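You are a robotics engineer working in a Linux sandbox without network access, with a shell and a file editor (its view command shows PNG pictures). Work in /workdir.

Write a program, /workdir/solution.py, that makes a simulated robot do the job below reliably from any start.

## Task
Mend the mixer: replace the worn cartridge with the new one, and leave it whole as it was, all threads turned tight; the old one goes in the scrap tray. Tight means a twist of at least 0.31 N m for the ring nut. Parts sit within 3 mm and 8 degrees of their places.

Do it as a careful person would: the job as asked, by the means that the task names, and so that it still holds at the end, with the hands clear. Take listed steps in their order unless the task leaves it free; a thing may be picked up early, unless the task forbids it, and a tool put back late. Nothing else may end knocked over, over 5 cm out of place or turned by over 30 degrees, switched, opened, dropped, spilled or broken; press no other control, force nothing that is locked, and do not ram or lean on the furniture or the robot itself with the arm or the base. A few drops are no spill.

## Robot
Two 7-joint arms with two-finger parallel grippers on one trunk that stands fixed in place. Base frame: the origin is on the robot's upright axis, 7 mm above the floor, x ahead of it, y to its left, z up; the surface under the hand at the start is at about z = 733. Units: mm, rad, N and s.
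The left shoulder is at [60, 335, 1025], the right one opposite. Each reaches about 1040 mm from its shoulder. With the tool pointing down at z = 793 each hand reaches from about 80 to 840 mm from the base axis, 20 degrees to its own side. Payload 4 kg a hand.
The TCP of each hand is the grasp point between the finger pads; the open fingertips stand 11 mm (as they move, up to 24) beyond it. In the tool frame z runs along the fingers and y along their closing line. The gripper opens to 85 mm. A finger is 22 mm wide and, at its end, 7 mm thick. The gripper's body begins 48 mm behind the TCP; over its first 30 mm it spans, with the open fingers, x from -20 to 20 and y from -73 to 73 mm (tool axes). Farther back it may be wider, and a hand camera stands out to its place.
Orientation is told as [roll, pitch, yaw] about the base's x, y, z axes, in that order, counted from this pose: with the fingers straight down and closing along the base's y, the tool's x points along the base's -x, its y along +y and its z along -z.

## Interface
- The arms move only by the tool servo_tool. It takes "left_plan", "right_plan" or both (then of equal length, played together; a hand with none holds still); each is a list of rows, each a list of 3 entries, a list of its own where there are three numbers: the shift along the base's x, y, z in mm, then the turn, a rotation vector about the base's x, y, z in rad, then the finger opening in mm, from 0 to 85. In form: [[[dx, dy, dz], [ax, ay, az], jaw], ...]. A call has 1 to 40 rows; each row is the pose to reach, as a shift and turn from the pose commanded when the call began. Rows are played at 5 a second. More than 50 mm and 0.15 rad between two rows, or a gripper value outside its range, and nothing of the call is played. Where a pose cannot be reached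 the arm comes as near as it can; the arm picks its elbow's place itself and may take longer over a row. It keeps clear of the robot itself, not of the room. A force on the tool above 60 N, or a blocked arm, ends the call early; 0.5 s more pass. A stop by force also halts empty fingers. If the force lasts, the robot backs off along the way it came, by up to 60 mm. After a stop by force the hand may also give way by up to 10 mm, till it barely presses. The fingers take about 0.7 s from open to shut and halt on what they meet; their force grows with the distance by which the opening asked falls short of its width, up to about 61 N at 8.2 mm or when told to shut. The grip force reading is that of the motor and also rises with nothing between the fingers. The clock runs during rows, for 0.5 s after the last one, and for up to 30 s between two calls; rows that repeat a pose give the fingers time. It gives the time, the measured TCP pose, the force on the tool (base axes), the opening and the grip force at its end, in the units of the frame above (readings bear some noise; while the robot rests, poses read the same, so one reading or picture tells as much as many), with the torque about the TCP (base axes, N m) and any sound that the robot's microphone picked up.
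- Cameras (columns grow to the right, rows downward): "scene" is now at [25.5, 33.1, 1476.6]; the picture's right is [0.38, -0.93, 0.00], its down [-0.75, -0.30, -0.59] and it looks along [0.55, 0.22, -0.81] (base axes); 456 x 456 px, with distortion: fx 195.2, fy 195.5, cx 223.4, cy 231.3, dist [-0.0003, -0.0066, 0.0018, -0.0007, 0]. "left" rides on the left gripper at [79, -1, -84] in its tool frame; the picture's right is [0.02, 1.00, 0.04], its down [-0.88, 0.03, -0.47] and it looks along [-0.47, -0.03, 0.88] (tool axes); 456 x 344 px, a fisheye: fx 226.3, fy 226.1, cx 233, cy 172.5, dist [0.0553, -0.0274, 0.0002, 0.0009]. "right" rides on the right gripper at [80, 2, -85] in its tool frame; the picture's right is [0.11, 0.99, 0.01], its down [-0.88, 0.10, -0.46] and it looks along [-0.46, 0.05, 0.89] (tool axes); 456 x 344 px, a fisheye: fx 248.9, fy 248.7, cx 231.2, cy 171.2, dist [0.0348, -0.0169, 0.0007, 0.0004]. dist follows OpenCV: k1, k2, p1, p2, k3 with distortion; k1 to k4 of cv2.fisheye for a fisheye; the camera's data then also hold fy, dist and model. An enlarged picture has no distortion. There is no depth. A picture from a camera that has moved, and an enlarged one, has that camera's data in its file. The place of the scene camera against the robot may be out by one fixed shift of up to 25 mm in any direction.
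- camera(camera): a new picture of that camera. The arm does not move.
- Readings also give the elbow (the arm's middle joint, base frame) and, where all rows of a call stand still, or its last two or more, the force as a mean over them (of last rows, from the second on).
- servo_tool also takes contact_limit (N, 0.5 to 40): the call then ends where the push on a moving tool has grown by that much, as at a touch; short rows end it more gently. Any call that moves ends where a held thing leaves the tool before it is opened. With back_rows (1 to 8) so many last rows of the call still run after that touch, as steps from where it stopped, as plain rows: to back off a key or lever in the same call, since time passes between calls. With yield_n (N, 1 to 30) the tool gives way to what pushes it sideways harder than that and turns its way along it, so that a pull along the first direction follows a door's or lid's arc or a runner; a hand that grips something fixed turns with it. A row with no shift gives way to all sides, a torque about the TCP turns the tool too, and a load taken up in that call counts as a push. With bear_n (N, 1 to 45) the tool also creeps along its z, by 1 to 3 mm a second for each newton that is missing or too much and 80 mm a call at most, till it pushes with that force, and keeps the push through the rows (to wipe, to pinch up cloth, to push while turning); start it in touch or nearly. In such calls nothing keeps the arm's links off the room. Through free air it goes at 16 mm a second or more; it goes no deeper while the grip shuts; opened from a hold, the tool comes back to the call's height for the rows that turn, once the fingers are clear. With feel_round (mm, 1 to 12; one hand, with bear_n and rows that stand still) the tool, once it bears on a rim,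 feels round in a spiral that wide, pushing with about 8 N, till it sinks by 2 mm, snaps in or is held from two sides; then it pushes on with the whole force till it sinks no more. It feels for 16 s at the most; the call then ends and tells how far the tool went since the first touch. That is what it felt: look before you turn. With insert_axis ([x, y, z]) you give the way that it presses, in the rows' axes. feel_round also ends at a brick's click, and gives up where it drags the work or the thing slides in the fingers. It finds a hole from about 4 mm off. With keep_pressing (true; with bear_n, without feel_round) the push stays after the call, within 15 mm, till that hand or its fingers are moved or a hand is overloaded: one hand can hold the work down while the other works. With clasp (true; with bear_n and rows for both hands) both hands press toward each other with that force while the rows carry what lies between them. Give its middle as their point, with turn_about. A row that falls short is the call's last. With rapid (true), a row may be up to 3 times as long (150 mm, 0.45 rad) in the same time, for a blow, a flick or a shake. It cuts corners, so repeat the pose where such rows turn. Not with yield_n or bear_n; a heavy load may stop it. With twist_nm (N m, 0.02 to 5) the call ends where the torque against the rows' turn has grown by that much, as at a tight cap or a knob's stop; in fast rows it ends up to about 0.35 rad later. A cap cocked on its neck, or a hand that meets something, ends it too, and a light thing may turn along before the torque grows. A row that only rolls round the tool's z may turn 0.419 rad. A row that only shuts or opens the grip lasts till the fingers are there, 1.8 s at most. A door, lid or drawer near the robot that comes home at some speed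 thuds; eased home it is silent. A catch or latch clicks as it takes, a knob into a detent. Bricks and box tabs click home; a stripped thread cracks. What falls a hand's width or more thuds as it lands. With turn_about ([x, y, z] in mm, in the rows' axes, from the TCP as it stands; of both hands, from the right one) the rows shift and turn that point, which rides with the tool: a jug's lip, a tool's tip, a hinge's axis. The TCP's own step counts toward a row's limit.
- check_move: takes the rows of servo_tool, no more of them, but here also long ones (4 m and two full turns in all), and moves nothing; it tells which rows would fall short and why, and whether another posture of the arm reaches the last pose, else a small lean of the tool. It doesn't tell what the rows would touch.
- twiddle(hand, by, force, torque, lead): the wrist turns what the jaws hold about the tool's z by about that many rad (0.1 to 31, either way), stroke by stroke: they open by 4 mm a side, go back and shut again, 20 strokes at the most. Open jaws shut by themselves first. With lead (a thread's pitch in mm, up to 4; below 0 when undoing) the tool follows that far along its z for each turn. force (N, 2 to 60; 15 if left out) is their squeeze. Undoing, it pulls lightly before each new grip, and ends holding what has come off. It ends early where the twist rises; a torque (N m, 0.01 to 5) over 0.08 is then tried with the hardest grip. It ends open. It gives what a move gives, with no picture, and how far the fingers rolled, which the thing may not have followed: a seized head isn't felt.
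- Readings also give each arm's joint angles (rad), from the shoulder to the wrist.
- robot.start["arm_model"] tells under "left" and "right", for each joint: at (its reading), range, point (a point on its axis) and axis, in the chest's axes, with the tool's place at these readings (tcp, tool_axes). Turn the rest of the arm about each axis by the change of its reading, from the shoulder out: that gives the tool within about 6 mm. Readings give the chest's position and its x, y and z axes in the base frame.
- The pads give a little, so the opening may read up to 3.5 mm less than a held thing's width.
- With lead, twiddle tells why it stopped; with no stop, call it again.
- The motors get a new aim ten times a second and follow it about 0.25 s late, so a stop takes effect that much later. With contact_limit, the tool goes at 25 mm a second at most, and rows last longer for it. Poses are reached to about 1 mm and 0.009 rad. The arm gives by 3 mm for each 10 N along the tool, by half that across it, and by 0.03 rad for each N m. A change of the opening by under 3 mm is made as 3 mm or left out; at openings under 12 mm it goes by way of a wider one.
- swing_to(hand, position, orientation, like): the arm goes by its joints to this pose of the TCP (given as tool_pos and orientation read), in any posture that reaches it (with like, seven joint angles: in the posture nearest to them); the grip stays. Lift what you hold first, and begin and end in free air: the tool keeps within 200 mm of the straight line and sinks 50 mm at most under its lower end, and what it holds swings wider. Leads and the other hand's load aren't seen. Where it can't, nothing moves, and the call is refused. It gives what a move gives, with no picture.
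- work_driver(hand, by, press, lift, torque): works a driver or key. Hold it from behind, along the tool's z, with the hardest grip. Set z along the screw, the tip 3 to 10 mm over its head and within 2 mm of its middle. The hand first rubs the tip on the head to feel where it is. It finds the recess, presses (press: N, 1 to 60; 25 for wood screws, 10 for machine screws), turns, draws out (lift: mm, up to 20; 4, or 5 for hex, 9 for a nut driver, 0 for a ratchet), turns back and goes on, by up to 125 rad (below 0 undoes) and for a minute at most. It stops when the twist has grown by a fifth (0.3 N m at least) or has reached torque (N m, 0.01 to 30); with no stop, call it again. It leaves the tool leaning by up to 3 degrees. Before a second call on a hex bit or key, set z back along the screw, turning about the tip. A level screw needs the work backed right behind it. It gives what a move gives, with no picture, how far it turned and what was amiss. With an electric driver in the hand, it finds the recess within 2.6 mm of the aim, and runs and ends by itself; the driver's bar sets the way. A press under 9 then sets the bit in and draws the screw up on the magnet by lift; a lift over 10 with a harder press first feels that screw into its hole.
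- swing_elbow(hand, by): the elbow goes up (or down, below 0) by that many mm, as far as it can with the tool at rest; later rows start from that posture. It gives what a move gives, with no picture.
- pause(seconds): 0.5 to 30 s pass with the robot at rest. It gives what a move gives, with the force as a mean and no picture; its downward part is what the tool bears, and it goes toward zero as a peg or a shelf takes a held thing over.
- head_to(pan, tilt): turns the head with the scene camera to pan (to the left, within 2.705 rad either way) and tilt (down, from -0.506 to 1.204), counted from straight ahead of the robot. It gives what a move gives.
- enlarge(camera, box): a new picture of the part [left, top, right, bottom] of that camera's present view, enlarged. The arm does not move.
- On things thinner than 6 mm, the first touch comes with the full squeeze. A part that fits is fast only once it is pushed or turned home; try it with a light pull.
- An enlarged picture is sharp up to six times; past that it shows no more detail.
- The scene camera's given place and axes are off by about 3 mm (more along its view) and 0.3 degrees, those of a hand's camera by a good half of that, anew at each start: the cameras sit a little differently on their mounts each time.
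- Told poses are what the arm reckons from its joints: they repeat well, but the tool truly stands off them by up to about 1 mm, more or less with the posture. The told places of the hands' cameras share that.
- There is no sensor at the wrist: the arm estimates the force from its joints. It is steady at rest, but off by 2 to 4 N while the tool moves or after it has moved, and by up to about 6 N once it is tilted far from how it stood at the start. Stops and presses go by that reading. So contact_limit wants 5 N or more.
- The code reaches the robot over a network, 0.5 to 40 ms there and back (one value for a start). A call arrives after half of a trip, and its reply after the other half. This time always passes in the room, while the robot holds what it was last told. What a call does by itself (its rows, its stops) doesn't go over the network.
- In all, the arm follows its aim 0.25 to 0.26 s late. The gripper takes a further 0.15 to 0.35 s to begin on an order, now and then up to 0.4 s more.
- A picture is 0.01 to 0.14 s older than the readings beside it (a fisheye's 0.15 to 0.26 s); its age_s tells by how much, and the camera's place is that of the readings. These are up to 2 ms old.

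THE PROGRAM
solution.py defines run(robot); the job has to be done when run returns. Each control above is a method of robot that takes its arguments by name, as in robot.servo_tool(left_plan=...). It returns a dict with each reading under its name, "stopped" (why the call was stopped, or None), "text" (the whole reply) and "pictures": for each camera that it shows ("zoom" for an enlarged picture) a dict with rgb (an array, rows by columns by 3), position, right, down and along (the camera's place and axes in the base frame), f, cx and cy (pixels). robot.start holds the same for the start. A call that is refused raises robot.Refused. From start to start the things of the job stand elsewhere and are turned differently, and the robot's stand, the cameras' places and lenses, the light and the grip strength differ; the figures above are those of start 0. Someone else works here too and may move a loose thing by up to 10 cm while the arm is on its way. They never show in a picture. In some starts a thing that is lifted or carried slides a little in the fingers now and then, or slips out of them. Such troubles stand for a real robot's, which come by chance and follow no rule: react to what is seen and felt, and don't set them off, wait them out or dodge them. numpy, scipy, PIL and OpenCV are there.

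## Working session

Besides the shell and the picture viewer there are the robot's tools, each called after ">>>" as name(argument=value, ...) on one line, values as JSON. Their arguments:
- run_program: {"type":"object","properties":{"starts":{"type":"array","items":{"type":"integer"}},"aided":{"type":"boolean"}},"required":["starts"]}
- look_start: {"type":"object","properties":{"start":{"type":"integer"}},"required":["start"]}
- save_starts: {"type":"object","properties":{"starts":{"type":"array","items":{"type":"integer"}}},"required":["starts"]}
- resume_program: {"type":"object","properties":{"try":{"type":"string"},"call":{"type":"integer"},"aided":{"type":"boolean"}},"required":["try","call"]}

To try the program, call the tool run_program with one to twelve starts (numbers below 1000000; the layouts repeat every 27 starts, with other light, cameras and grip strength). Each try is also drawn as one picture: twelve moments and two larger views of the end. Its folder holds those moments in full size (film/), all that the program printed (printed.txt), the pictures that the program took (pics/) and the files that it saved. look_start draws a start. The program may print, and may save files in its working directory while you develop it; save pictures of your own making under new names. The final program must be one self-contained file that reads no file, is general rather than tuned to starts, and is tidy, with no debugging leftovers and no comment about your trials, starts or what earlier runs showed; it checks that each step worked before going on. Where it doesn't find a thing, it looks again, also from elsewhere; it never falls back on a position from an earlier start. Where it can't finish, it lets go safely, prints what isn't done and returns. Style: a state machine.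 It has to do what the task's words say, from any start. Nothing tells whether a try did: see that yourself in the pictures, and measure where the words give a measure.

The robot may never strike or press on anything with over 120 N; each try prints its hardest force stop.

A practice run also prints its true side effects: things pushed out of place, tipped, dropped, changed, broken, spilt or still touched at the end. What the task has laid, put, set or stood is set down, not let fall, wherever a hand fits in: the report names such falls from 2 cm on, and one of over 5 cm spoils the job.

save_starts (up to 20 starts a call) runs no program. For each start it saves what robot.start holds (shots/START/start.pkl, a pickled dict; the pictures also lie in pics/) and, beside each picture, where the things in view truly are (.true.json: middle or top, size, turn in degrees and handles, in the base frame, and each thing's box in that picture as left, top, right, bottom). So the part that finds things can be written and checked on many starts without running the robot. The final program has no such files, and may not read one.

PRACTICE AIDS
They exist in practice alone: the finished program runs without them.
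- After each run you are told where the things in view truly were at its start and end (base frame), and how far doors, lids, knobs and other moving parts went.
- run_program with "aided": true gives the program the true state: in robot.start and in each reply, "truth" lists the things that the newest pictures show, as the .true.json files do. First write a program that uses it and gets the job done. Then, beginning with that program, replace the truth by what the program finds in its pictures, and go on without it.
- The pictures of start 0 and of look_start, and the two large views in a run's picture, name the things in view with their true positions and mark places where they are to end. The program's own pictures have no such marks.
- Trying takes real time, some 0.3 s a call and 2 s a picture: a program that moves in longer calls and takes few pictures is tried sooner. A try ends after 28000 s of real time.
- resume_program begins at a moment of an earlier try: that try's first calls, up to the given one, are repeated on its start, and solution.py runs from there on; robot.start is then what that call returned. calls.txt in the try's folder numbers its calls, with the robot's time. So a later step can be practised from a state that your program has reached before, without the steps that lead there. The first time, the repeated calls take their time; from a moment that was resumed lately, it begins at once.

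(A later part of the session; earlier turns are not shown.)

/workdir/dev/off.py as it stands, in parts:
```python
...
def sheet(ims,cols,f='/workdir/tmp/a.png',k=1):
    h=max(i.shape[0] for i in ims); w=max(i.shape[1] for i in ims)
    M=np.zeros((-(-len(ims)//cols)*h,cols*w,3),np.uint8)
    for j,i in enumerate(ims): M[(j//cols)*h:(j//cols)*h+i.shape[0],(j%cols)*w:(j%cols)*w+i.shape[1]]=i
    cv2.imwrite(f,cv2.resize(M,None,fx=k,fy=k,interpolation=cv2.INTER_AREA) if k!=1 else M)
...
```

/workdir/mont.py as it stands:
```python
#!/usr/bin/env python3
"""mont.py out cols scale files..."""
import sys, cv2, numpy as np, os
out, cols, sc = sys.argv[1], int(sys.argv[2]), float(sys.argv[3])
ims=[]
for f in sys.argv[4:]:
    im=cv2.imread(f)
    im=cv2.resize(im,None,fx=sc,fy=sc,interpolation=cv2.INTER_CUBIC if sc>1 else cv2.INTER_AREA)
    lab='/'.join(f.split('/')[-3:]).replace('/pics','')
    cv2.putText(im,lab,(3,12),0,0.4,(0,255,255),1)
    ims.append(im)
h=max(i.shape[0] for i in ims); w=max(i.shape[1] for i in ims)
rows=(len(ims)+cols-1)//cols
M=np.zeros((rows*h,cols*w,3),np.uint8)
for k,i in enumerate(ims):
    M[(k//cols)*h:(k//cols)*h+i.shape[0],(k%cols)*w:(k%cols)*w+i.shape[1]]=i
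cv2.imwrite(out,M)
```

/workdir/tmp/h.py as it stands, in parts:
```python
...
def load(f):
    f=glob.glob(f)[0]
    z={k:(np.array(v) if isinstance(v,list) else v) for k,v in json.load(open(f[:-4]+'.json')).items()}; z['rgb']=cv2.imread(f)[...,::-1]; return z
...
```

```bash
cd /workdir && cat dev/src/a_base.py dev/src/b_view.py dev/src/c_solid.py
```

```text
"""Replace the worn cartridge of a mixer tap.

A state machine takes off the lever, stop ring, dome and ring nut, puts the worn cartridge
in the scrap tray, fits the new one and builds the mixer up again. Things are located by
fitting their shapes to the edges in the hand cameras' pictures, and every step is checked
by sight or by feel. Units are mm, rad, N and N m; a pose is a 4 x 4 matrix.
"""
import itertools
import math
from functools import cached_property

import cv2
import numpy as np
from scipy import ndimage
from scipy.spatial.transform import Rotation

UP = np.array([0.0, 0.0, 1.0])


class Setback(Exception):
    """A step did not work; it is worth looking again and retrying."""


class Slipped(Setback):
    """The held part has left the fingers."""


class Stuck(Exception):
    """The job cannot be finished."""


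# ---------------------------------------------------------------- poses

def frame(axes=np.eye(3), origin=(0, 0, 0)):
    pose = np.eye(4)
    pose[:3, :3], pose[:3, 3] = axes, origin
    return pose


def shift(x=0.0, y=0.0, z=0.0):
    return frame(origin=(x, y, z))


def turn(x=0.0, y=0.0, z=0.0):
    return frame(Rotation.from_rotvec([x, y, z]).as_matrix())


def inv(pose):
    return np.linalg.inv(pose)


def apply(pose, points):
    return np.asarray(points, float) @ pose[:3, :3].T + pose[:3, 3]


def norm(vectors):
    return np.linalg.norm(vectors, axis=-1)


def unit(vectors):
    return vectors / (norm(vectors)[..., None] + 1e-12)


def wrap(angle):
    return (angle + math.pi) % math.tau - math.pi


def turn_between(a, b):
    """Rotation vector, in base axes, that takes pose a's axes to pose b's."""
    return Rotation.from_matrix(b[:3, :3] @ a[:3, :3].T).as_rotvec()


def heading(pose):
    return math.atan2(pose[1, 0], pose[0, 0])


def tilt(pose):
    return math.acos(np.clip(pose[2, 2], -1, 1))


def tool_pose(position, yaw=0.0, lean=0.0):
    """Fingers down; at yaw 0 the camera is on the robot's side, and lean points them away."""
    return shift(*position) @ turn(z=yaw) @ turn(y=math.pi - lean)


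def grid(*axes):
    return np.stack(np.meshgrid(*axes, indexing="ij"), -1).reshape(-1, len(axes))


def around(reach, step):
    return np.arange(-round(reach / step), round(reach / step) + 1) * step


def circle(radius, z, count):
    angle = (np.arange(count) + 0.5) * math.tau / count
    return np.stack([radius * np.cos(angle), radius * np.sin(angle), np.full(count, z)], -1)


# ---------------------------------------------------------------- pictures

class View:
    """A picture with its camera's place and lens."""

    BINS = 12

    def __init__(self, picture, correction=np.eye(4), screens=()):
        self.rgb = np.asarray(picture["rgb"], np.float32)
        self.size = np.array(self.rgb.shape[1::-1])
        axes = np.column_stack([picture[key] for key in ("right", "down", "along")])
        self.pose = frame(axes, picture["position"]) @ correction
        self.focal = np.array([picture["f"], picture.get("fy", picture["f"])])
        self.centre = np.array([picture["cx"], picture["cy"]])
        self.dist, self.fisheye = picture.get("dist"), picture.get("model") == "fisheye"
        self.screens = list(screens)        # bodies that ride with the camera and hide things

    @property
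    def eye(self):
        return self.pose[:3, 3]

    def project(self, points, pose=None):
        x, y, z = np.moveaxis(apply(inv(self.pose if pose is None else pose), points), -1, 0)
        k = self.dist
        if self.fisheye:
            r = np.hypot(x, y) + 1e-9
            t = np.minimum(np.arctan2(r, z), 1.4)
            gain = t * (1 + k[0] * t**2 + k[1] * t**4 + k[2] * t**6 + k[3] * t**8) / r
            u, v = x * gain, y * gain
        else:
            u, v = x / np.maximum(z, 1), y / np.maximum(z, 1)
            if k is not None:
                r2 = np.minimum(u * u + v * v, 4)
                gain = 1 + k[0] * r2 + k[1] * r2**2 + k[4] * r2**3 + 2 * k[2] * v + 2 * k[3] * u
                u, v = u * gain + k[3] * r2, v * gain + k[2] * r2
        return np.stack([u, v], -1) * self.focal + self.centre

    def shows(self, pixels, border=3):
        return np.all((pixels >= border) & (pixels < self.size - 1 - border), -1)

    def lookup(self, pixels):
        """Row and column indices of the nearest pixels."""
        index = np.clip(np.rint(pixels), 0, self.size - 1).astype(int)
        return index[..., 1], index[..., 0]

    def pixels_per_mm(self, point):
        return self.focal[0] / norm(point - self.eye)

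    @cached_property
    def smooth(self):
        return cv2.GaussianBlur(self.rgb, (0, 0), 1.0)

    def colour_at(self, points):
        return self.smooth[self.lookup(self.project(points))]

    @cached_property
    def edges(self):
        """Sub-pixel place and weight of the edge pixels, and per direction the nearest one."""
        red, green, blue = np.moveaxis(self.rgb, -1, 0)
        planes = [cv2.GaussianBlur((red + green + blue) / 3, (0, 0), 1.3),
                  cv2.GaussianBlur((red - green) / 2.5, (0, 0), 1.8),
                  cv2.GaussianBlur((red + green - 2 * blue) / 4.5, (0, 0), 1.8)]
        gx = np.array([cv2.Sobel(plane, -1, 1, 0, scale=1 / 8) for plane in planes])
        gy = np.array([cv2.Sobel(plane, -1, 0, 1, scale=1 / 8) for plane in planes])
        xx, yy, xy = (gx * gx).sum(0), (gy * gy).sum(0), (gx * gy).sum(0)
        strength, angle = np.sqrt(xx + yy), 0.5 * np.arctan2(2 * xy, xx - yy)
        normal = np.dstack([np.cos(angle), np.sin(angle)])
        pixels = np.dstack(np.meshgrid(*map(np.arange, self.size))).astype(np.float32)
        ahead, behind = (cv2.remap(strength, pixels + side * normal, None, cv2.INTER_LINEAR)
                         for side in (1, -1))
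        floor = max(2.6 * np.median(strength), 0.6)
        ridge = (strength > floor) & (strength >= ahead) & (strength > behind)
        _, label, stats, _ = cv2.connectedComponentsWithStats(ridge.astype(np.uint8))
        ridge &= stats[label, cv2.CC_STAT_AREA] >= 8
        offset = 0.5 * (ahead - behind) / np.maximum(2 * strength - ahead - behind, 1e-6)
        place = pixels + normal * np.clip(offset, -0.5, 0.5)[..., None]
        nearest = []
        for k in range(self.BINS):
            alike = ridge & (np.abs(np.sin(angle - k * math.pi / self.BINS)) < 0.33)
            alike[0, 0] = True
            _, rank = cv2.distanceTransformWithLabels(
                (~alike).astype(np.uint8), cv2.DIST_L2, 5, labelType=cv2.DIST_LABEL_PIXEL)
            nearest.append(np.flatnonzero(alike).astype(np.int32)[rank - 1])
        weight = np.clip(strength / (4 * floor), 0.4, 1)
        return place.reshape(-1, 2), weight.ravel(), np.array(nearest)

    def match(self, pixels, normals):
        """The way from each pixel to the nearest edge with that normal, and the edge's weight."""
        place, weight, nearest = self.edges
        angle = np.arctan2(normals[..., 1], normals[..., 0])
        direction = np.rint(angle * self.BINS / math.pi).astype(int) % self.BINS
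        index = nearest[(direction, *self.lookup(pixels))]
        return place[index] - pixels, weight[index] * self.shows(pixels)


# ---------------------------------------------------------------- shapes

class Lathe:
    """A solid of revolution about z, given by its closed (radius, height) section."""

    CELL, PAD = 0.125, 2.0

    def __init__(self, *section):
        self.section = np.array(section, float)

    @cached_property
    def field(self):
        low = self.section.min(0) - self.PAD
        cells = np.ceil((self.section.max(0) + self.PAD - low) / self.CELL).astype(int)
        corners = self.section - [self.PAD, 0] * (self.section[:, :1] == 0)
        inside = np.zeros(cells[::-1], np.uint8)
        cv2.fillPoly(inside, [np.rint((corners - low) / self.CELL).astype(np.int32)], 1)
        signed = ndimage.distance_transform_edt(1 - inside) - ndimage.distance_transform_edt(inside)
        return low, signed.T * self.CELL

    def distance(self, points):
        low, signed = self.field
        r = (np.hypot(points[..., 0], points[..., 1]) - low[0]) / self.CELL
        z = (points[..., 2] - low[1]) / self.CELL
        i, j = np.clip(r, 0, signed.shape[0] - 1), np.clip(z, 0, signed.shape[1] - 1)
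        beyond = np.hypot(r - i, z - j) * self.CELL
        return signed[(i + 0.5).astype(int), (j + 0.5).astype(int)] + beyond

    def edges(self, eye):
        """Points and tangents of the rims, and of the side lines as they appear from the eye."""
        for r, z in self.section[self.section[:, 0] > 0]:
            points = circle(r, z, int(12 + 2 * r))
            yield points, np.cross(UP, points) / r
        for (r0, z0), (r1, z1) in zip(self.section, self.section[1:]):
            if z1 - z0 > 3 and np.hypot(*eye[:2]) > r0 + 1:
                half = math.acos(r0 / np.hypot(*eye[:2]))
                for angle in math.atan2(eye[1], eye[0]) + np.array([-half, half]):
                    out = np.array([math.cos(angle), math.sin(angle), 0])
                    yield line(r0 * out + z0 * UP, r1 * out + z1 * UP)


class Prism:
    """A convex outline (anticlockwise) drawn out from low to high along one axis."""

    def __init__(self, outline, low, high, axis=2, sharp=True):
        self.outline, self.low, self.high = np.array(outline, float), low, high
        self.axes = np.roll(np.eye(3), 2 - axis, 0)
        self.sharp = sharp

    def distance(self, points):
        u, v, w = np.moveaxis(points @ self.axes.T, -1, 0)
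        result = np.maximum(self.low - w, w - self.high)
        for a, b in zip(self.outline, np.roll(self.outline, -1, 0)):
            along = unit(b - a)
            result = np.maximum(result, (u - a[0]) * along[1] - (v - a[1]) * along[0])
        return result

    def edges(self, eye):
        for a, b in zip(self.outline, np.roll(self.outline, -1, 0)):
            for w in (self.low, self.high):
                yield line(np.append(a, w) @ self.axes, np.append(b, w) @ self.axes)
            if self.sharp:
                yield line(np.append(a, self.low) @ self.axes, np.append(a, self.high) @ self.axes)


class Spot:
    """A round mark on a level face."""

    def __init__(self, x, y, z, radius):
        self.centre, self.radius = np.array([x, y, z]), radius

    def distance(self, points):
        return norm(points - self.centre)

    def edges(self, eye):
        rim = circle(1, 0, 20)
        yield self.centre + self.radius * rim, np.cross(UP, rim)


def line(a, b):
    count = max(int(1.8 * math.sqrt(norm(b - a)) - 1), 0)
    points = a + np.outer((np.arange(count) + 0.5) / max(count, 1), b - a)
    return points, np.tile(unit(b - a), (count, 1))


def box(x, y, z):
    return Prism([(x[0], y[0]), (x[1], y[0]), (x[1], y[1]), (x[0], y[1])], *z)


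class Body:
    """A shape (a list of the pieces above) at a pose and a size."""

    def __init__(self, shape, pose, size=1.0):
        self.shape, self.pose, self.size = shape, pose, size

    def distance(self, points):
        local = apply(inv(self.pose), points) / self.size
        return np.min([piece.distance(local) for piece in self.shape], 0) * self.size

    def edges(self, eye):
        eye = apply(inv(self.pose), eye) / self.size
        points, tangents = zip(*(edge for piece in self.shape for edge in piece.edges(eye)))
        return (apply(self.pose, np.concatenate(points) * self.size),
                np.concatenate(tangents) @ self.pose[:3, :3].T)


def in_sight(points, eye, bodies):
    """Which points can be seen from the eye, by marching along their rays."""
    rays, length = unit(eye - points), norm(eye - points)
    gone, seen = np.full(len(points), 0.7), np.ones(len(points), bool)
    live = np.arange(len(points))
    while len(live) and bodies:
        at = points[live] + rays[live] * gone[live, None]
        free = np.min([body.distance(at) for body in bodies], 0)
        seen[live] = free > -0.2
        gone[live] += np.maximum(free, 0.7 + 0.04 * gone[live])
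        live = live[seen[live] & (gone[live] < length[live])]
    return seen


# ---------------------------------------------------------------- fitting shapes to pictures

class Outline:
    """The edges that some bodies show in some views, as one rigid thing with its own frame."""

    def __init__(self, views, bodies, pose, others=()):
        self.pose, self.samples = pose, []
        for view in views:
            points, tangents = map(np.concatenate, zip(*(b.edges(view.eye) for b in bodies)))
            keep = view.shows(view.project(points))
            keep[keep] = in_sight(points[keep], view.eye, [*bodies, *others, *view.screens])
            points, tangents = points[keep], tangents[keep]
            along = view.project(points + 0.1 * tangents) - view.project(points)
            scale = view.pixels_per_mm(points)
            keep = norm(along) > 0.025 * scale
            if keep.any():
                self.samples.append((view, apply(inv(pose), points[keep]),
                                     unit(along[keep] @ [[0, -1], [1, 0]]), np.median(scale)))
        self.count = sum(len(sample[1]) for sample in self.samples)

    def support(self, tolerance=0.5, moves=np.eye(4)[None]):
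        """For each move in the own frame, the share of the outline that lies on picture edges."""
        total = np.zeros(len(moves))
        poses = self.pose @ moves
        for view, points, normals, scale in self.samples:
            moved = points @ poses[:, :3, :3].transpose(0, 2, 1) + poses[:, None, :3, 3]
            pixels = view.project(moved)
            way, weight = view.match(pixels, np.broadcast_to(normals, pixels.shape))
            near = 1 - (norm(way) / max(tolerance * scale, 1.8))**2
            total += (np.sqrt(weight) * np.maximum(near, 0)).sum(1)
        return total / max(self.count, 30)

    def settle(self, spread, tolerances, prior):
        """Least-squares step (shift, turn, growth) onto the edges, drawn gently to the prior."""
        step = np.zeros(7)
        for tolerance in tolerances:
            matrix, vector = np.eye(7), (prior - step) / np.maximum(spread, 1e-9) * (spread > 0)
            for view, points, normals, scale in self.samples:
                local = apply(step_pose(step), points * (1 + step[6]))
                pixels = view.project(apply(self.pose, local))
                way, weight = view.match(pixels, normals)
                near = 1 - (norm(way) / max(tolerance * scale, 2.0))**2
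                weight = weight * np.maximum(near, 0)**2 / max(tolerance * scale, 2.0)**2
                motions = ([np.broadcast_to(axis, local.shape) for axis in np.eye(3)]
                           + [np.cross(axis, local - step[:3]) for axis in np.eye(3)]
                           + [local - step[:3]])
                nudged = view.project(apply(self.pose, local + 1e-3 * np.array(motions)))
                slope = ((nudged - pixels) * normals).sum(-1) * 1e3 * spread[:, None]
                matrix += (slope * weight) @ slope.T
                vector += (slope * weight) @ (way * normals).sum(-1)
            step += np.linalg.solve(matrix, vector) * spread
        return step


def step_pose(step):
    return shift(*step[:3]) @ turn(*step[3:6])


def moves(x=(0,), y=(0,), z=(0,), pitch=(0,), yaw=(0,)):
    """Every combination of these shifts and turns, as poses."""
    values = grid(x, y, z, pitch, yaw)
    poses = np.tile(np.eye(4), (len(values), 1, 1))
    poses[:, :3, :3] = Rotation.from_euler("yz", values[:, 3:]).as_matrix()
    poses[:, :3, 3] = values[:, :3]
    return poses


class Fit:
    """Fits build(pose, size), a list of bodies, to the edges in the views.

    The search starts from the best of the given moves. The spread tells how far each of the
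    shifts and turns in the pose's own frame, and the size, may be off; 0 fixes it.
    """

    def __init__(self, views, build, pose, size, spread, search=None, catch=2.0, others=()):
        spread = np.append(spread, np.zeros(7 - len(spread)))
        outline = Outline(views, build(pose, size), pose, others)
        if search is not None:
            scores = np.concatenate([outline.support(catch, batch) for batch
                                     in np.array_split(search, len(search) // 400 + 1)])
            pose = pose @ search[np.argmax(scores)]
            outline = Outline(views, build(pose, size), pose, others)
        gone = np.zeros(7)
        for tolerances in (np.geomspace(catch, 0.8, 8), np.geomspace(0.8, 0.4, 5)):
            step = outline.settle(spread, tolerances, -gone)
            pose, size, gone = pose @ step_pose(step), size * (1 + step[6]), gone + step
            outline = Outline(views, build(pose, size), pose, others)
        self.pose, self.size = pose, size
        self.support, self.count = outline.support()[0], outline.count
```

```bash
cd /workdir && cat dev/off.py dev/lib0.py dev/e1.py tmp/f.py
```

```text
"""offline helpers"""
import glob, json, pickle, sys, time
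def load_src(*names):
    g={}
    for f in sorted(glob.glob('/workdir/dev/src/*.py')):
        if not names or f.split('/')[-1][0] in names[0]:
            exec(compile(open(f).read(),f,'exec'),g)
    return g
import numpy as np, cv2
np.set_printoptions(precision=2,suppress=True,linewidth=160)
def pic(f):
    f=glob.glob(f)[0]
    z={k:(np.array(v) if isinstance(v,list) else v) for k,v in json.load(open(f[:-4]+'.json')).items()}; z['rgb']=cv2.imread(f)[...,::-1]; return z
def draw(G, view, bodies, others=(), edges=False, k=1, text=''):
    im=(255*(view.rgb[...,::-1]/255)**0.65).astype(np.uint8).copy()
    if edges:
        place,w,near=view.edges
        for p in place[np.unique(near)]: im[int(round(min(p[1],im.shape[0]-1))),int(round(min(p[0],im.shape[1]-1)))]=(255,255,0)
    im=cv2.resize(im,None,fx=k,fy=k,interpolation=cv2.INTER_CUBIC)
    if bodies:
      for v,P,n,sc in G['Outline']([view],bodies,np.eye(4),others).samples:
        uv=v.project(P); way,w=v.match(uv,n)
        for p,d in zip(uv,np.linalg.norm(way,axis=1)):
            cv2.circle(im,tuple(np.rint(((p+.5)*k-.5)*8).astype(int)),9,(0,255,0) if d<max(1.5,0.35*sc) else (0,0,255),-1,cv2.LINE_AA,3)
    if text: cv2.putText(im,text,(3,14),0,0.45,(0,0,0),3); cv2.putText(im,text,(3,14),0,0.45,(0,255,255),1)
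    return im
def sheet(ims,cols,f='/workdir/tmp/a.png',k=1):
    h=max(i.shape[0] for i in ims); w=max(i.shape[1] for i in ims)
    M=np.zeros((-(-len(ims)//cols)*h,cols*w,3),np.uint8)
    for j,i in enumerate(ims): M[(j//cols)*h:(j//cols)*h+i.shape[0],(j%cols)*w:(j%cols)*w+i.shape[1]]=i
    cv2.imwrite(f,cv2.resize(M,None,fx=k,fy=k,interpolation=cv2.INTER_AREA) if k!=1 else M)
def refine(G, cases, make, p, sig, rounds=(1.2,0.9,0.7,0.5,0.4,0.4), show=True):
    """cases: dicts(views, key, pose, size, spread, others); make(p,key)->build. Joint fit of shape numbers p and the poses."""
    from scipy.spatial import cKDTree
    names=[k for k in p if sig.get(k,1)>0]; p0=dict(p); S=np.array([sig.get(k,1) for k in names])
    for c in cases: c.setdefault('gone',np.zeros(7))
    for tol in rounds:
        N=len(names)+7*len(cases); H=np.eye(N); b=np.zeros(N); b[:len(names)]=np.array([p0[k]-p[k] for k in names])/S
        for i,c in enumerate(cases):
            sp=np.append(c['spread'],np.zeros(7-len(c['spread']))); o=len(names)+7*i
            b[o:o+7]=-c['gone']/np.maximum(sp,1e-9)
            B=make(p,c['key'])(c['pose'],c['size'])
            Bs=[make({**p,k:p[k]+0.01},c['key'])(c['pose'],c['size']) for k in names]
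            for v,P,n,sc in G['Outline'](c['views'],B,c['pose'],c.get('others',())).samples:
                W=G['apply'](c['pose'],P); uv=v.project(W); way,w=v.match(uv,n); t=max(tol*sc,2)
                w=w*np.maximum(1-(np.linalg.norm(way,axis=1)/t)**2,0)**2/t**2*4
                J=np.zeros((N,len(P)))
                for j,Bk in enumerate(Bs):
                    Q=np.concatenate([x.edges(v.eye)[0] for x in Bk]); d,ix=cKDTree(Q).query(W)
                    J[j]=((v.project(Q[ix])-uv)*n).sum(1)/0.01*S[j]*(d<0.05)
                for j in range(7):
                    st=np.zeros(7); st[j]=1e-4
                    J[o+j]=((v.project(G['apply'](c['pose']@G['step_pose'](st),P*(1+st[6])))-uv)*n).sum(1)*1e4*sp[j]
                H+=(J*w)@J.T; b+=(J*w)@(way*n).sum(1)
        x=np.linalg.solve(H,b)
        for j,k in enumerate(names): p[k]+=x[j]*S[j]
        for i,c in enumerate(cases):
            st=x[len(names)+7*i:][:7]*np.append(c['spread'],np.zeros(7-len(c['spread'])))
            c['pose']=c['pose']@G['step_pose'](st); c['size']*=1+st[6]; c['gone']=c['gone']+st
    sd=np.sqrt(np.diag(np.linalg.inv(H)))[:len(names)]*S
    if show: print({k:(round(float(p[k]),2),round(float(s),2)) for k,s in zip(names,sd)})
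    return p
import numpy as np, cv2, pickle, time, math
from scipy.spatial.transform import Rotation as Rot
DOWN = np.diag([-1.0, 1.0, -1.0])
def rz(a): return Rot.from_rotvec([0,0,a]).as_matrix()
def rv(v): return Rot.from_rotvec(v).as_matrix()
def down(yaw=0.0, lean=0.0):
    """lean>0: the fingers point away from the camera side"""
    return rz(yaw) @ rv([0,-lean,0]) @ DOWN
def project(p, P):
    P=np.atleast_2d(P)-p['position']
    x,y,z=P@p['right'],P@p['down'],P@p['along']
    m=p.get('model'); k=p.get('dist')
    if m=='fisheye':
        r=np.hypot(x,y)+1e-9; t=np.arctan2(r,z); td=t*(1+k[0]*t**2+k[1]*t**4+k[2]*t**6+k[3]*t**8)
        u,v=x/r*td,y/r*td
    else:
        u,v=x/z,y/z
        if k is not None:
            r2=u*u+v*v; g=1+k[0]*r2+k[1]*r2**2+k[4]*r2**3
            u,v=u*g+2*k[2]*u*v+k[3]*(r2+2*u*u), v*g+k[2]*(r2+2*v*v)+2*k[3]*u*v
    return np.stack([p['f']*u+p['cx'],p.get('fy',p['f'])*v+p['cy']],-1)
import builtins
def print(*a):
    with open('log.txt','a') as f: builtins.print(*a,file=f)
class Arm:
    def __init__(s, robot, name):
        s.robot, s.name = robot, name
        r = robot.start
        if name+'_tool_pos' not in r: r = robot.pause(seconds=0.5)
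        s.take(r); s.jaw = min(85,s.gap) if s.grip<5 else 0
    def take(s, r):
        n=s.name
        s.last=r
        s.pos=np.array(r[n+'_tool_pos']); s.R=Rot.from_euler('xyz',r[n+'_orientation']).as_matrix()@DOWN
        s.F=np.array(r[n+'_wrist_force']); s.T=np.array(r[n+'_torque']); s.gap=r[n+'_finger_gap']; s.grip=r[n+'_grip_force']; s.q=r[n+'_joint angles']
    def show(s, tag=''):
        r=s.last;n=s.name
        extra={k:v for k,v in r.items() if not k.startswith(('left_','right_','chest','head')) and 'joints allow' not in k and k not in('text','pictures','truth','time_s','stopped','arm_model')}
        print(tag, n[0], 't',r['time_s'], s.pos, r[n+'_orientation'], 'F',s.F,'T',s.T,'gap',s.gap,'grip',s.grip,'q7',s.q[6], (r['stopped'] or '')[:70], {k:v for k,v in extra.items() if not k.startswith('stopped')} or '')
    def rows(s, rows, tag='', **kw):
        rows=[[list(map(float,a)),list(map(float,b)),float(c)] for a,b,c in rows]
        r=s.robot.servo_tool(**{s.name+'_plan':rows}, **kw); s.take(r); s.jaw=rows[-1][2]; s.show(tag); return r
    def by(s, d=(0,0,0), w=(0,0,0), jaw=None, step=30, turn=0.14, hold=0, tag='by', **kw):
        d=np.array(d,float); w=np.array(w,float); jaw=s.jaw if jaw is None else jaw
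        n=int(min(40-hold,max(1,math.ceil(np.linalg.norm(d)/step),math.ceil(np.linalg.norm(w)/turn))))
        return s.rows([(d*min(1,(i+1)/n),w*min(1,(i+1)/n),jaw) for i in range(n+hold)],tag,**kw)
    def to(s, p=None, R=None, tag='to', **kw):
        d=np.zeros(3) if p is None else np.array(p,float)-s.pos
        w=np.zeros(3) if R is None else Rot.from_matrix(R@s.R.T).as_rotvec()
        return s.by(d,w,tag=tag,**kw)
    def setjaw(s, j, **kw): return s.by(jaw=j,hold=2,tag='jaw',**kw)
    def call(s, fn, **kw):
        r=getattr(s.robot,fn)(hand=s.name,**kw); s.take(r); s.show(fn); return r
def shot(robot, cam):
    r=robot.camera(camera=cam); p=r['pictures'][cam]; p['truth']=r.get('truth'); return p
def zoom(robot, cam, P, rad, p=None):
    p=p or shot(robot,cam)
    c=project(p,P)[0]; h=max(38,p['f']*rad/np.linalg.norm(np.array(P)-p['position']))
    H,W=p['rgb'].shape[:2]
    c=np.clip(c,h,[W-h,H-h])
    r=robot.enlarge(camera=cam, box=[int(c[0]-h),int(c[1]-h),int(c[0]-h)+int(2*h),int(c[1]-h)+int(2*h)])
    z=r['pictures']['zoom']; z['truth']=r.get('truth'); return z
SEEN={}
def truth(t):
    for x in t or []: 
        if 'centre' in x and 'tray' not in x['name'] and 'leaflet' not in x['name'] and SEEN.get(x['name'])!=x:
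            print('   T',x['name'],x['centre'],x['yaw'],x['tilt'],x['foot_top_z'],{k:v for k,v in x.items() if k not in ('name','centre','yaw','tilt','foot_top_z')}); SEEN[x['name']]=x
    return {x['name']:x for x in t or [] if 'centre' in x}
def run(robot):
    A={n:Arm(robot,n) for n in ('left','right')}
    T=truth(robot.start['truth']); D={'truth':T,'start':robot.start}
    c=np.array(T['dome cover']['centre']); yaw=np.radians(T['mixer lever']['yaw']+180)
    top=T['mixer lever']['foot_top_z'][1]
    def keep(k,p,a):
        p['tcp'],p['R'],p['gap']=a.pos,a.R,a.gap; D[k]=p; T.update(truth(p['truth'])); return p
    for n,a in A.items():
        for s in (-1,1):
            keep(f'finger_{n}_{s}',zoom(robot,n,a.pos+a.R@[3,s*44,-6],27,robot.start['pictures'][n]),a)
    for n,a in A.items():
        a.to([470,a.pos[1],1100],down(0,0.4))
        keep('survey_'+n,shot(robot,n),a)
    n='left' if c[1]>0 else 'right'; a=A[n]; o=A['right' if c[1]>0 else 'left']
    o.to([330,-450 if n=='left' else 450,1100],down(0,0))
    def go(p,yaw,lean=0):
        for k in range(2):
            y0=np.arctan2(-a.R[0,1],a.R[1,1]); d=(yaw-y0+np.pi)%(2*np.pi)-np.pi
            S=np.array([60,335 if n=='left' else -335]); az=lambda q:np.arctan2(q[1]-S[1],q[0]-S[0])
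            q=a.q[6]-d+az(p)-az(a.pos)
            if abs(q)>3.14 and k==0:
                a.by(w=[0,0,d+2*np.pi*np.sign(q)],turn=0.145)
            else: break
        a.to(p,down(yaw,lean))
    a.to(None,down(0))
    go([c[0]-70,c[1],top+110],np.pi,0.0)
    keep('over',shot(robot,n),a)
    go([c[0],c[1],top+45],yaw)
    p=keep('hover',shot(robot,n),a)
    keep('hover_zoom',zoom(robot,n,[c[0],c[1],top-20],50,p),a)
    keep('hover_wide',zoom(robot,n,[c[0],c[1],top-50],90,p),a)
    go([c[0],c[1],top+45],yaw+np.pi/2)
    p=keep('hover2',shot(robot,n),a)
    keep('hover2_zoom',zoom(robot,n,[c[0],c[1],top-20],50,p),a)
    keep('hover2_wide',zoom(robot,n,[c[0],c[1]+25,top-50],100,p),a)
    pickle.dump(D,open('data.pkl','wb'))
import sys; sys.path.insert(0,'dev')
from off import *
G=load_src('abc'); globals().update(G)
def pads(p):
    sh=[]
    r=p['r']; w=11.0
    arc=[(p['tip']-r+r*math.sin(a),-w+r-r*math.cos(a)) for a in np.linspace(0,math.pi/2,5)]
    out=[(p['heel'],-w)]+arc+[(z,-x) for z,x in arc[::-1]]+[(p['heel'],w)]
    for s in (-1,1):
        for a,b in ((0,p['t1']),(p['t1'],p['t2'])):
            lo,hi=sorted([s*(p['half']+a),s*(p['half']+b)])
            sh.append(Prism(out,lo,hi,axis=1,sharp=False))
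    return sh
p=dict(tip=11.,heel=-26.5,r=5.,half=42.6,t1=1.6,t2=6.5,toe=0.)
make=lambda p,key:(lambda pose,size:[Body(pads(p)[2*i:2*i+2],pose@key@shift(y=s*42.6)@turn(x=s*p['toe']/57.3)@shift(y=-s*42.6)) for i,s in enumerate((-1,1))])
cases=[];ims=[]
for f in sorted(glob.glob('runs/014*/data.pkl')):
    D=pickle.load(open(f,'rb'))
    for n in ('left','right'):
        ps=[D[f'finger_{n}_{s}'] for s in (-1,1)]; V=[View(q) for q in ps]; tool=frame(ps[0]['R'],ps[0]['tcp'])
        F=frame(tool[:3,:3],V[0].eye); key=inv(F)@tool
        t=time.time(); fit=Fit(V,make(p,key),F,1,[3,3,3,.003,.003,.003],moves(around(6,1),around(5,1),around(7,1)),1.5)
        c=dict(views=V,key=key,pose=fit.pose,size=1,spread=[2,2,2,.003,.003,.003],F=F,name=f[9:16]+n)
        d=inv(F)@fit.pose; c['gone']=np.r_[d[:3,3],turn_between(np.eye(4),d),0]; cases.append(c)
print(time.time()-t)
refine(G,cases,make,p,{'tip':0.3},rounds=(0.8,0.5,0.4,0.3,0.3))
for c in cases:
    if 'start9' in c['name']: print(c['name'],c['gone'][:3],c['gone'][3:6]*1000,Outline(c['views'],make(p,c['key'])(c['pose'],1),c['pose']).support())
print(np.mean([c['gone'] for c in cases],0))
sheet([draw(G,v,make(p,c['key'])(c['pose'],1),edges=i) for i,c in enumerate(cases[:2]) for v in c['views']],4)

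out={}
for c in cases:
    cam=c['views'][0].pose; M=c['pose']@inv(c['F']); out[c['name']]=inv(cam)@inv(M)@cam
pickle.dump(out,open('tmp/corr.pkl','wb'))
```

```bash
cd /workdir && ls runs runs/006_start9/pics runs/007_start9/pics runs/009_start9/pics runs/010_start9/pics runs/011_start9/pics runs/012_start9/pics runs/005_start9/pics runs/004_start9/pics runs/008_start9/pics | grep -v json | tr '\n' ' '; echo; cat runs/006_start9/pics/053*.json; cat tmp/g.py
```

```text
runs: 002_start0 003_start9 004_start9 005_start9 006_start9 007_start9 008_start9 009_start9 010_start9 011_start9 012_start9 014_start0 014_start1 014_start12 014_start3 014_start5 014_start6 014_start7 014_start8 014_start9  runs/004_start9/pics: 000_left.png 000_right.png 000_scene.png 003_left.png 004_zoom.png 007_right.png 008_zoom.png 011_left.png 012_zoom.png 013_scene.png  runs/005_start9/pics: 000_left.png 000_right.png 000_scene.png 007_right.png 008_zoom.png 009_left.png 025_right.png 026_zoom.png 027_left.png 028_zoom.png 030_right.png 031_zoom.png  runs/006_start9/pics: 032_zoom.png 036_right.png 037_zoom.png 044_left.png 047_left.png 048_zoom.png 052_left.png 053_zoom.png 056_right.png 057_zoom.png 068_left.png 069_zoom.png 071_right.png 072_zoom.png 078_left.png 079_zoom.png 083_left.png 084_zoom.png 087_right.png 088_zoom.png 093_right.png 094_zoom.png  runs/007_start9/pics: 095_zoom.png 103_left.png 104_zoom.png 108_left.png 109_zoom.png 110_right.png 111_zoom.png 120_right.png 121_zoom.png  runs/008_start9/pics: 123_zoom.png 126_right.png 127_zoom.png  runs/009_start9/pics: 128_zoom.png 135_right.png 136_zoom.png 138_right.png 139_zoom.png 146_left.png 147_zoom.png 150_left.png 151_zoom.png 154_right.png 155_zoom.png 163_right.png 164_zoom.png 165_left.png 166_zoom.png 168_left.png 169_zoom.png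 170_right.png 171_zoom.png  runs/010_start9/pics: 172_zoom.png 184_left.png 185_zoom.png 187_right.png 188_zoom.png 191_right.png 192_zoom.png 202_left.png 203_zoom.png 205_right.png 206_zoom.png 212_right.png 213_zoom.png  runs/011_start9/pics: 215_zoom.png 225_right.png 226_zoom.png 242_right.png 244_right.png 265_right.png 266_zoom.png 270_right.png 286_right.png 287_zoom.png 290_right.png 309_right.png 310_zoom.png 313_right.png 317_right.png 318_zoom.png 321_right.png 322_zoom.png 325_right.png 326_zoom.png 328_right.png 329_zoom.png  runs/012_start9/pics: 216_zoom.png 231_right.png 232_zoom.png 254_right.png 256_right.png 
{"position": [623.8, 30.7, 1001.1], "right": [-0.9949, 0.1002, 0.0111], "down": [0.0936, 0.8773, 0.4707], "along": [0.0375, 0.4694, -0.8822], "f": 1185.2, "cx": 197.3, "cy": 174.2, "age_s": 0.181}import sys; sys.path.insert(0,'dev')
from off import *
G=load_src('abc'); globals().update(G)
C=pickle.load(open('tmp/corr.pkl','rb'))
D=pickle.load(open('runs/014_start9/data.pkl','rb'))
M=shift(626.2,111.7,740.4)@turn(z=math.radians(-92))
ims=[]
def rect(v,o,a,b,ra,rb,k=3):
    u,w=np.meshgrid(np.arange(*ra,1/k),np.arange(rb[1],rb[0],-1/k))
    P=apply(M,np.array(o)+u[...,None]*np.array(a)+w[...,None]*np.array(b))
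    im=cv2.remap(v.rgb[...,::-1].copy(),v.project(P).astype(np.float32),None,cv2.INTER_CUBIC); im=(255*(np.clip(im,0,255)/255)**0.6).astype(np.uint8); q=im.copy()
    for x in range(ra[0],ra[1],10): cv2.line(q,((x-ra[0])*k,0),((x-ra[0])*k,999),(0,255,0)); x%20 or cv2.putText(im,str(x),((x-ra[0])*k,im.shape[0]-3),0,0.35,(0,0,255))
    for y in range(rb[0],rb[1],10): cv2.line(q,(0,(rb[1]-y)*k),(999,(rb[1]-y)*k),(0,255,0)); cv2.putText(im,str(y),(0,(rb[1]-y)*k),0,0.35,(0,0,255))
    ims.append(cv2.addWeighted(im,.8,q,.2,0))
c=C['start9/left']
rect(View(D['hover2_wide'],c),(0,0,5),(1,0,0),(0,1,0),(-130,60),(-60,60))
rect(View(D['hover2_wide'],c),(0,0,147),(1,0,0),(0,1,0),(-130,60),(-60,60))
rect(View(D['hover2_wide'],c),(0,0,80),(1,0,0),(0,1,0),(-130,60),(-60,60))
M=shift(649,429,733)@turn(z=math.radians(-84))
rect(View(pic('runs/002*/pics/003_zoom.png'),C['start0/left']),(0,-14,0),(1,0,0),(0,0,1),(-130,60),(0,160))
rect(View(pic('runs/002*/pics/005_zoom.png'),C['start0/right']),(0,-14,0),(1,0,0),(0,0,1),(-130,60),(0,160))
M=shift(626.2,111.7,740.4)@turn(z=math.radians(-92))
rect(View(pic('runs/004*/pics/007_right.png'),C['start9/right']),(0,-14,0),(1,0,0),(0,0,1),(-130,60),(0,160))
sheet(ims,3,k=0.85)
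```

View /workdir/start0/pics/000_scene.png

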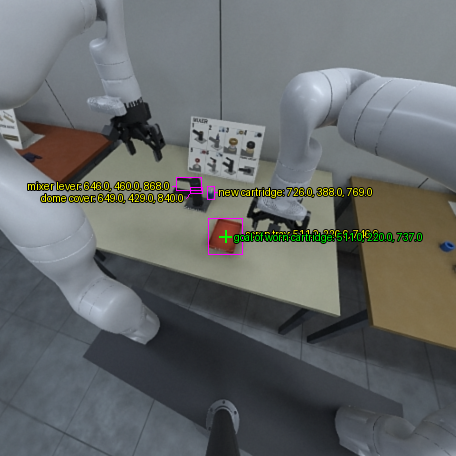

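```bash
cd /workdir && python mont.py tmp/a.png 5 0.8 runs/004_start9/pics/012_zoom.png runs/005_start9/pics/028_zoom.png runs/006_start9/pics/{048,053,069,079,084}_zoom.png runs/007_start9/pics/{104,109}_zoom.png runs/009_start9/pics/{147,151,166,169}_zoom.png runs/010_start9/pics/{185,203}_zoom.png
```

```text
(no output)
```

View /workdir/tmp/a.png

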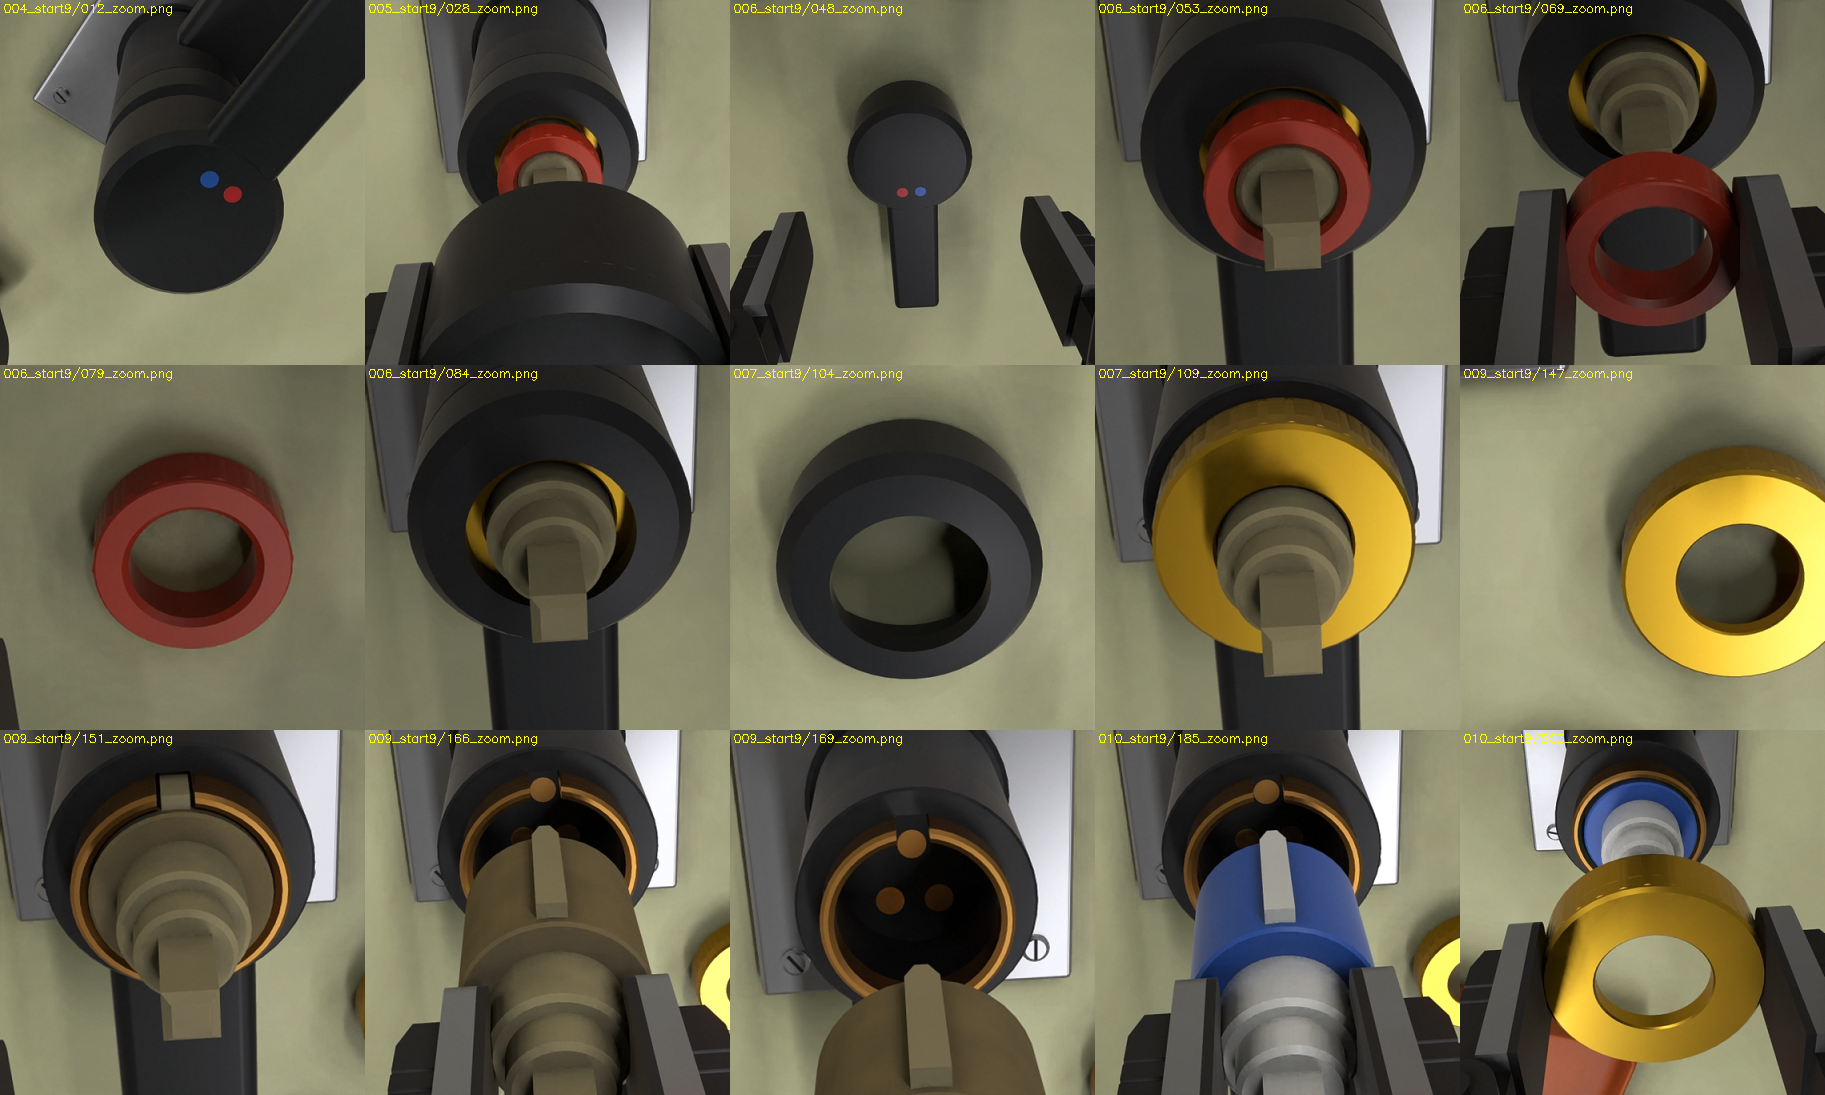

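```bash
cd /workdir && python mont.py tmp/a.png 5 0.8 runs/004_start9/pics/{004,008}_zoom.png runs/005_start9/pics/{026,031}_zoom.png runs/006_start9/pics/{037,057,072,088,094}_zoom.png runs/007_start9/pics/{111,121}_zoom.png runs/009_start9/pics/{139,155,164,171}_zoom.png
```

```text
(no output)
```

View /workdir/tmp/a.png

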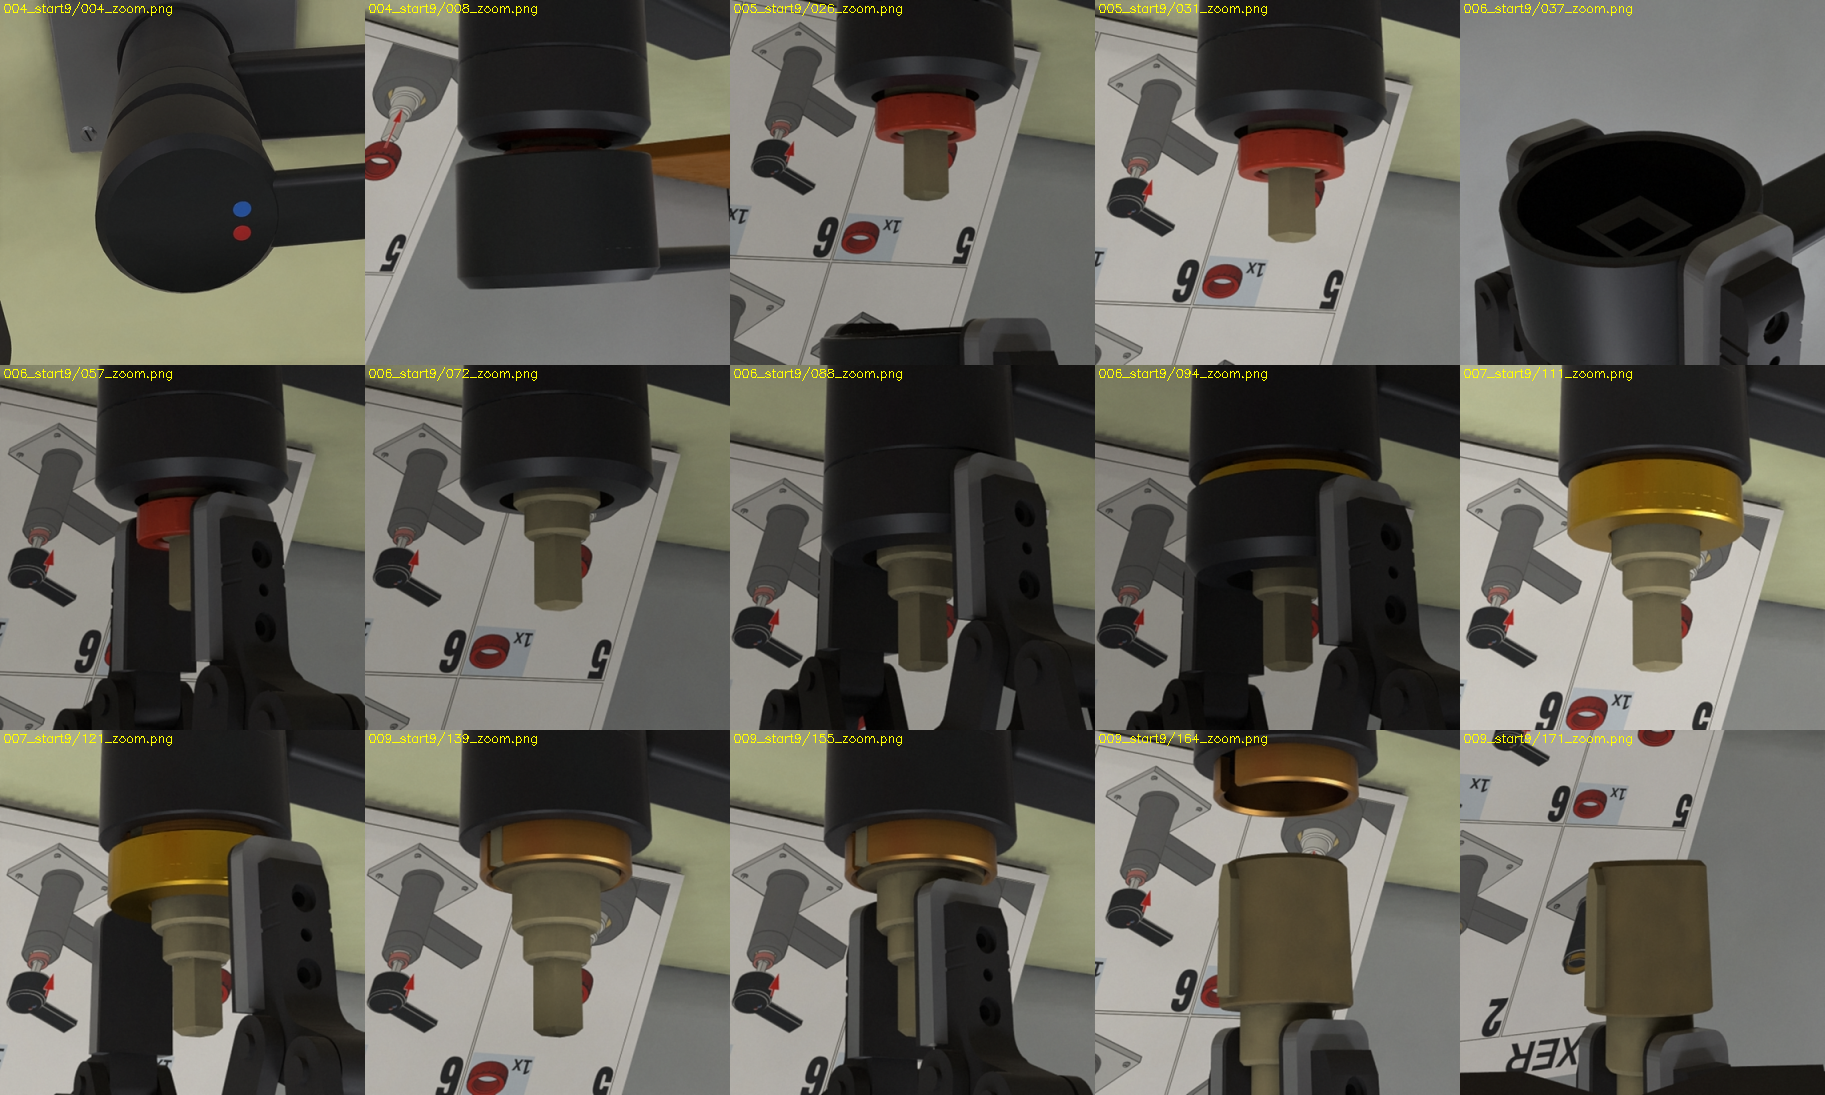

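```bash
cd /workdir && cat > tmp/v.py <<'E'
import sys; sys.path.insert(0,'dev')
from off import *
ims=[]
for f in sorted(glob.glob('runs/014*/data.pkl')):
    D=pickle.load(open(f,'rb'))
    for k in ('survey_left','survey_right'):
        im=D[k]['rgb'][...,::-1].copy(); cv2.putText(im,f[9:16]+k,(3,14),0,0.45,(0,255,255),1); ims.append(im)
sheet(ims,4)
E
python tmp/v.py
```

```text
(no output)
```

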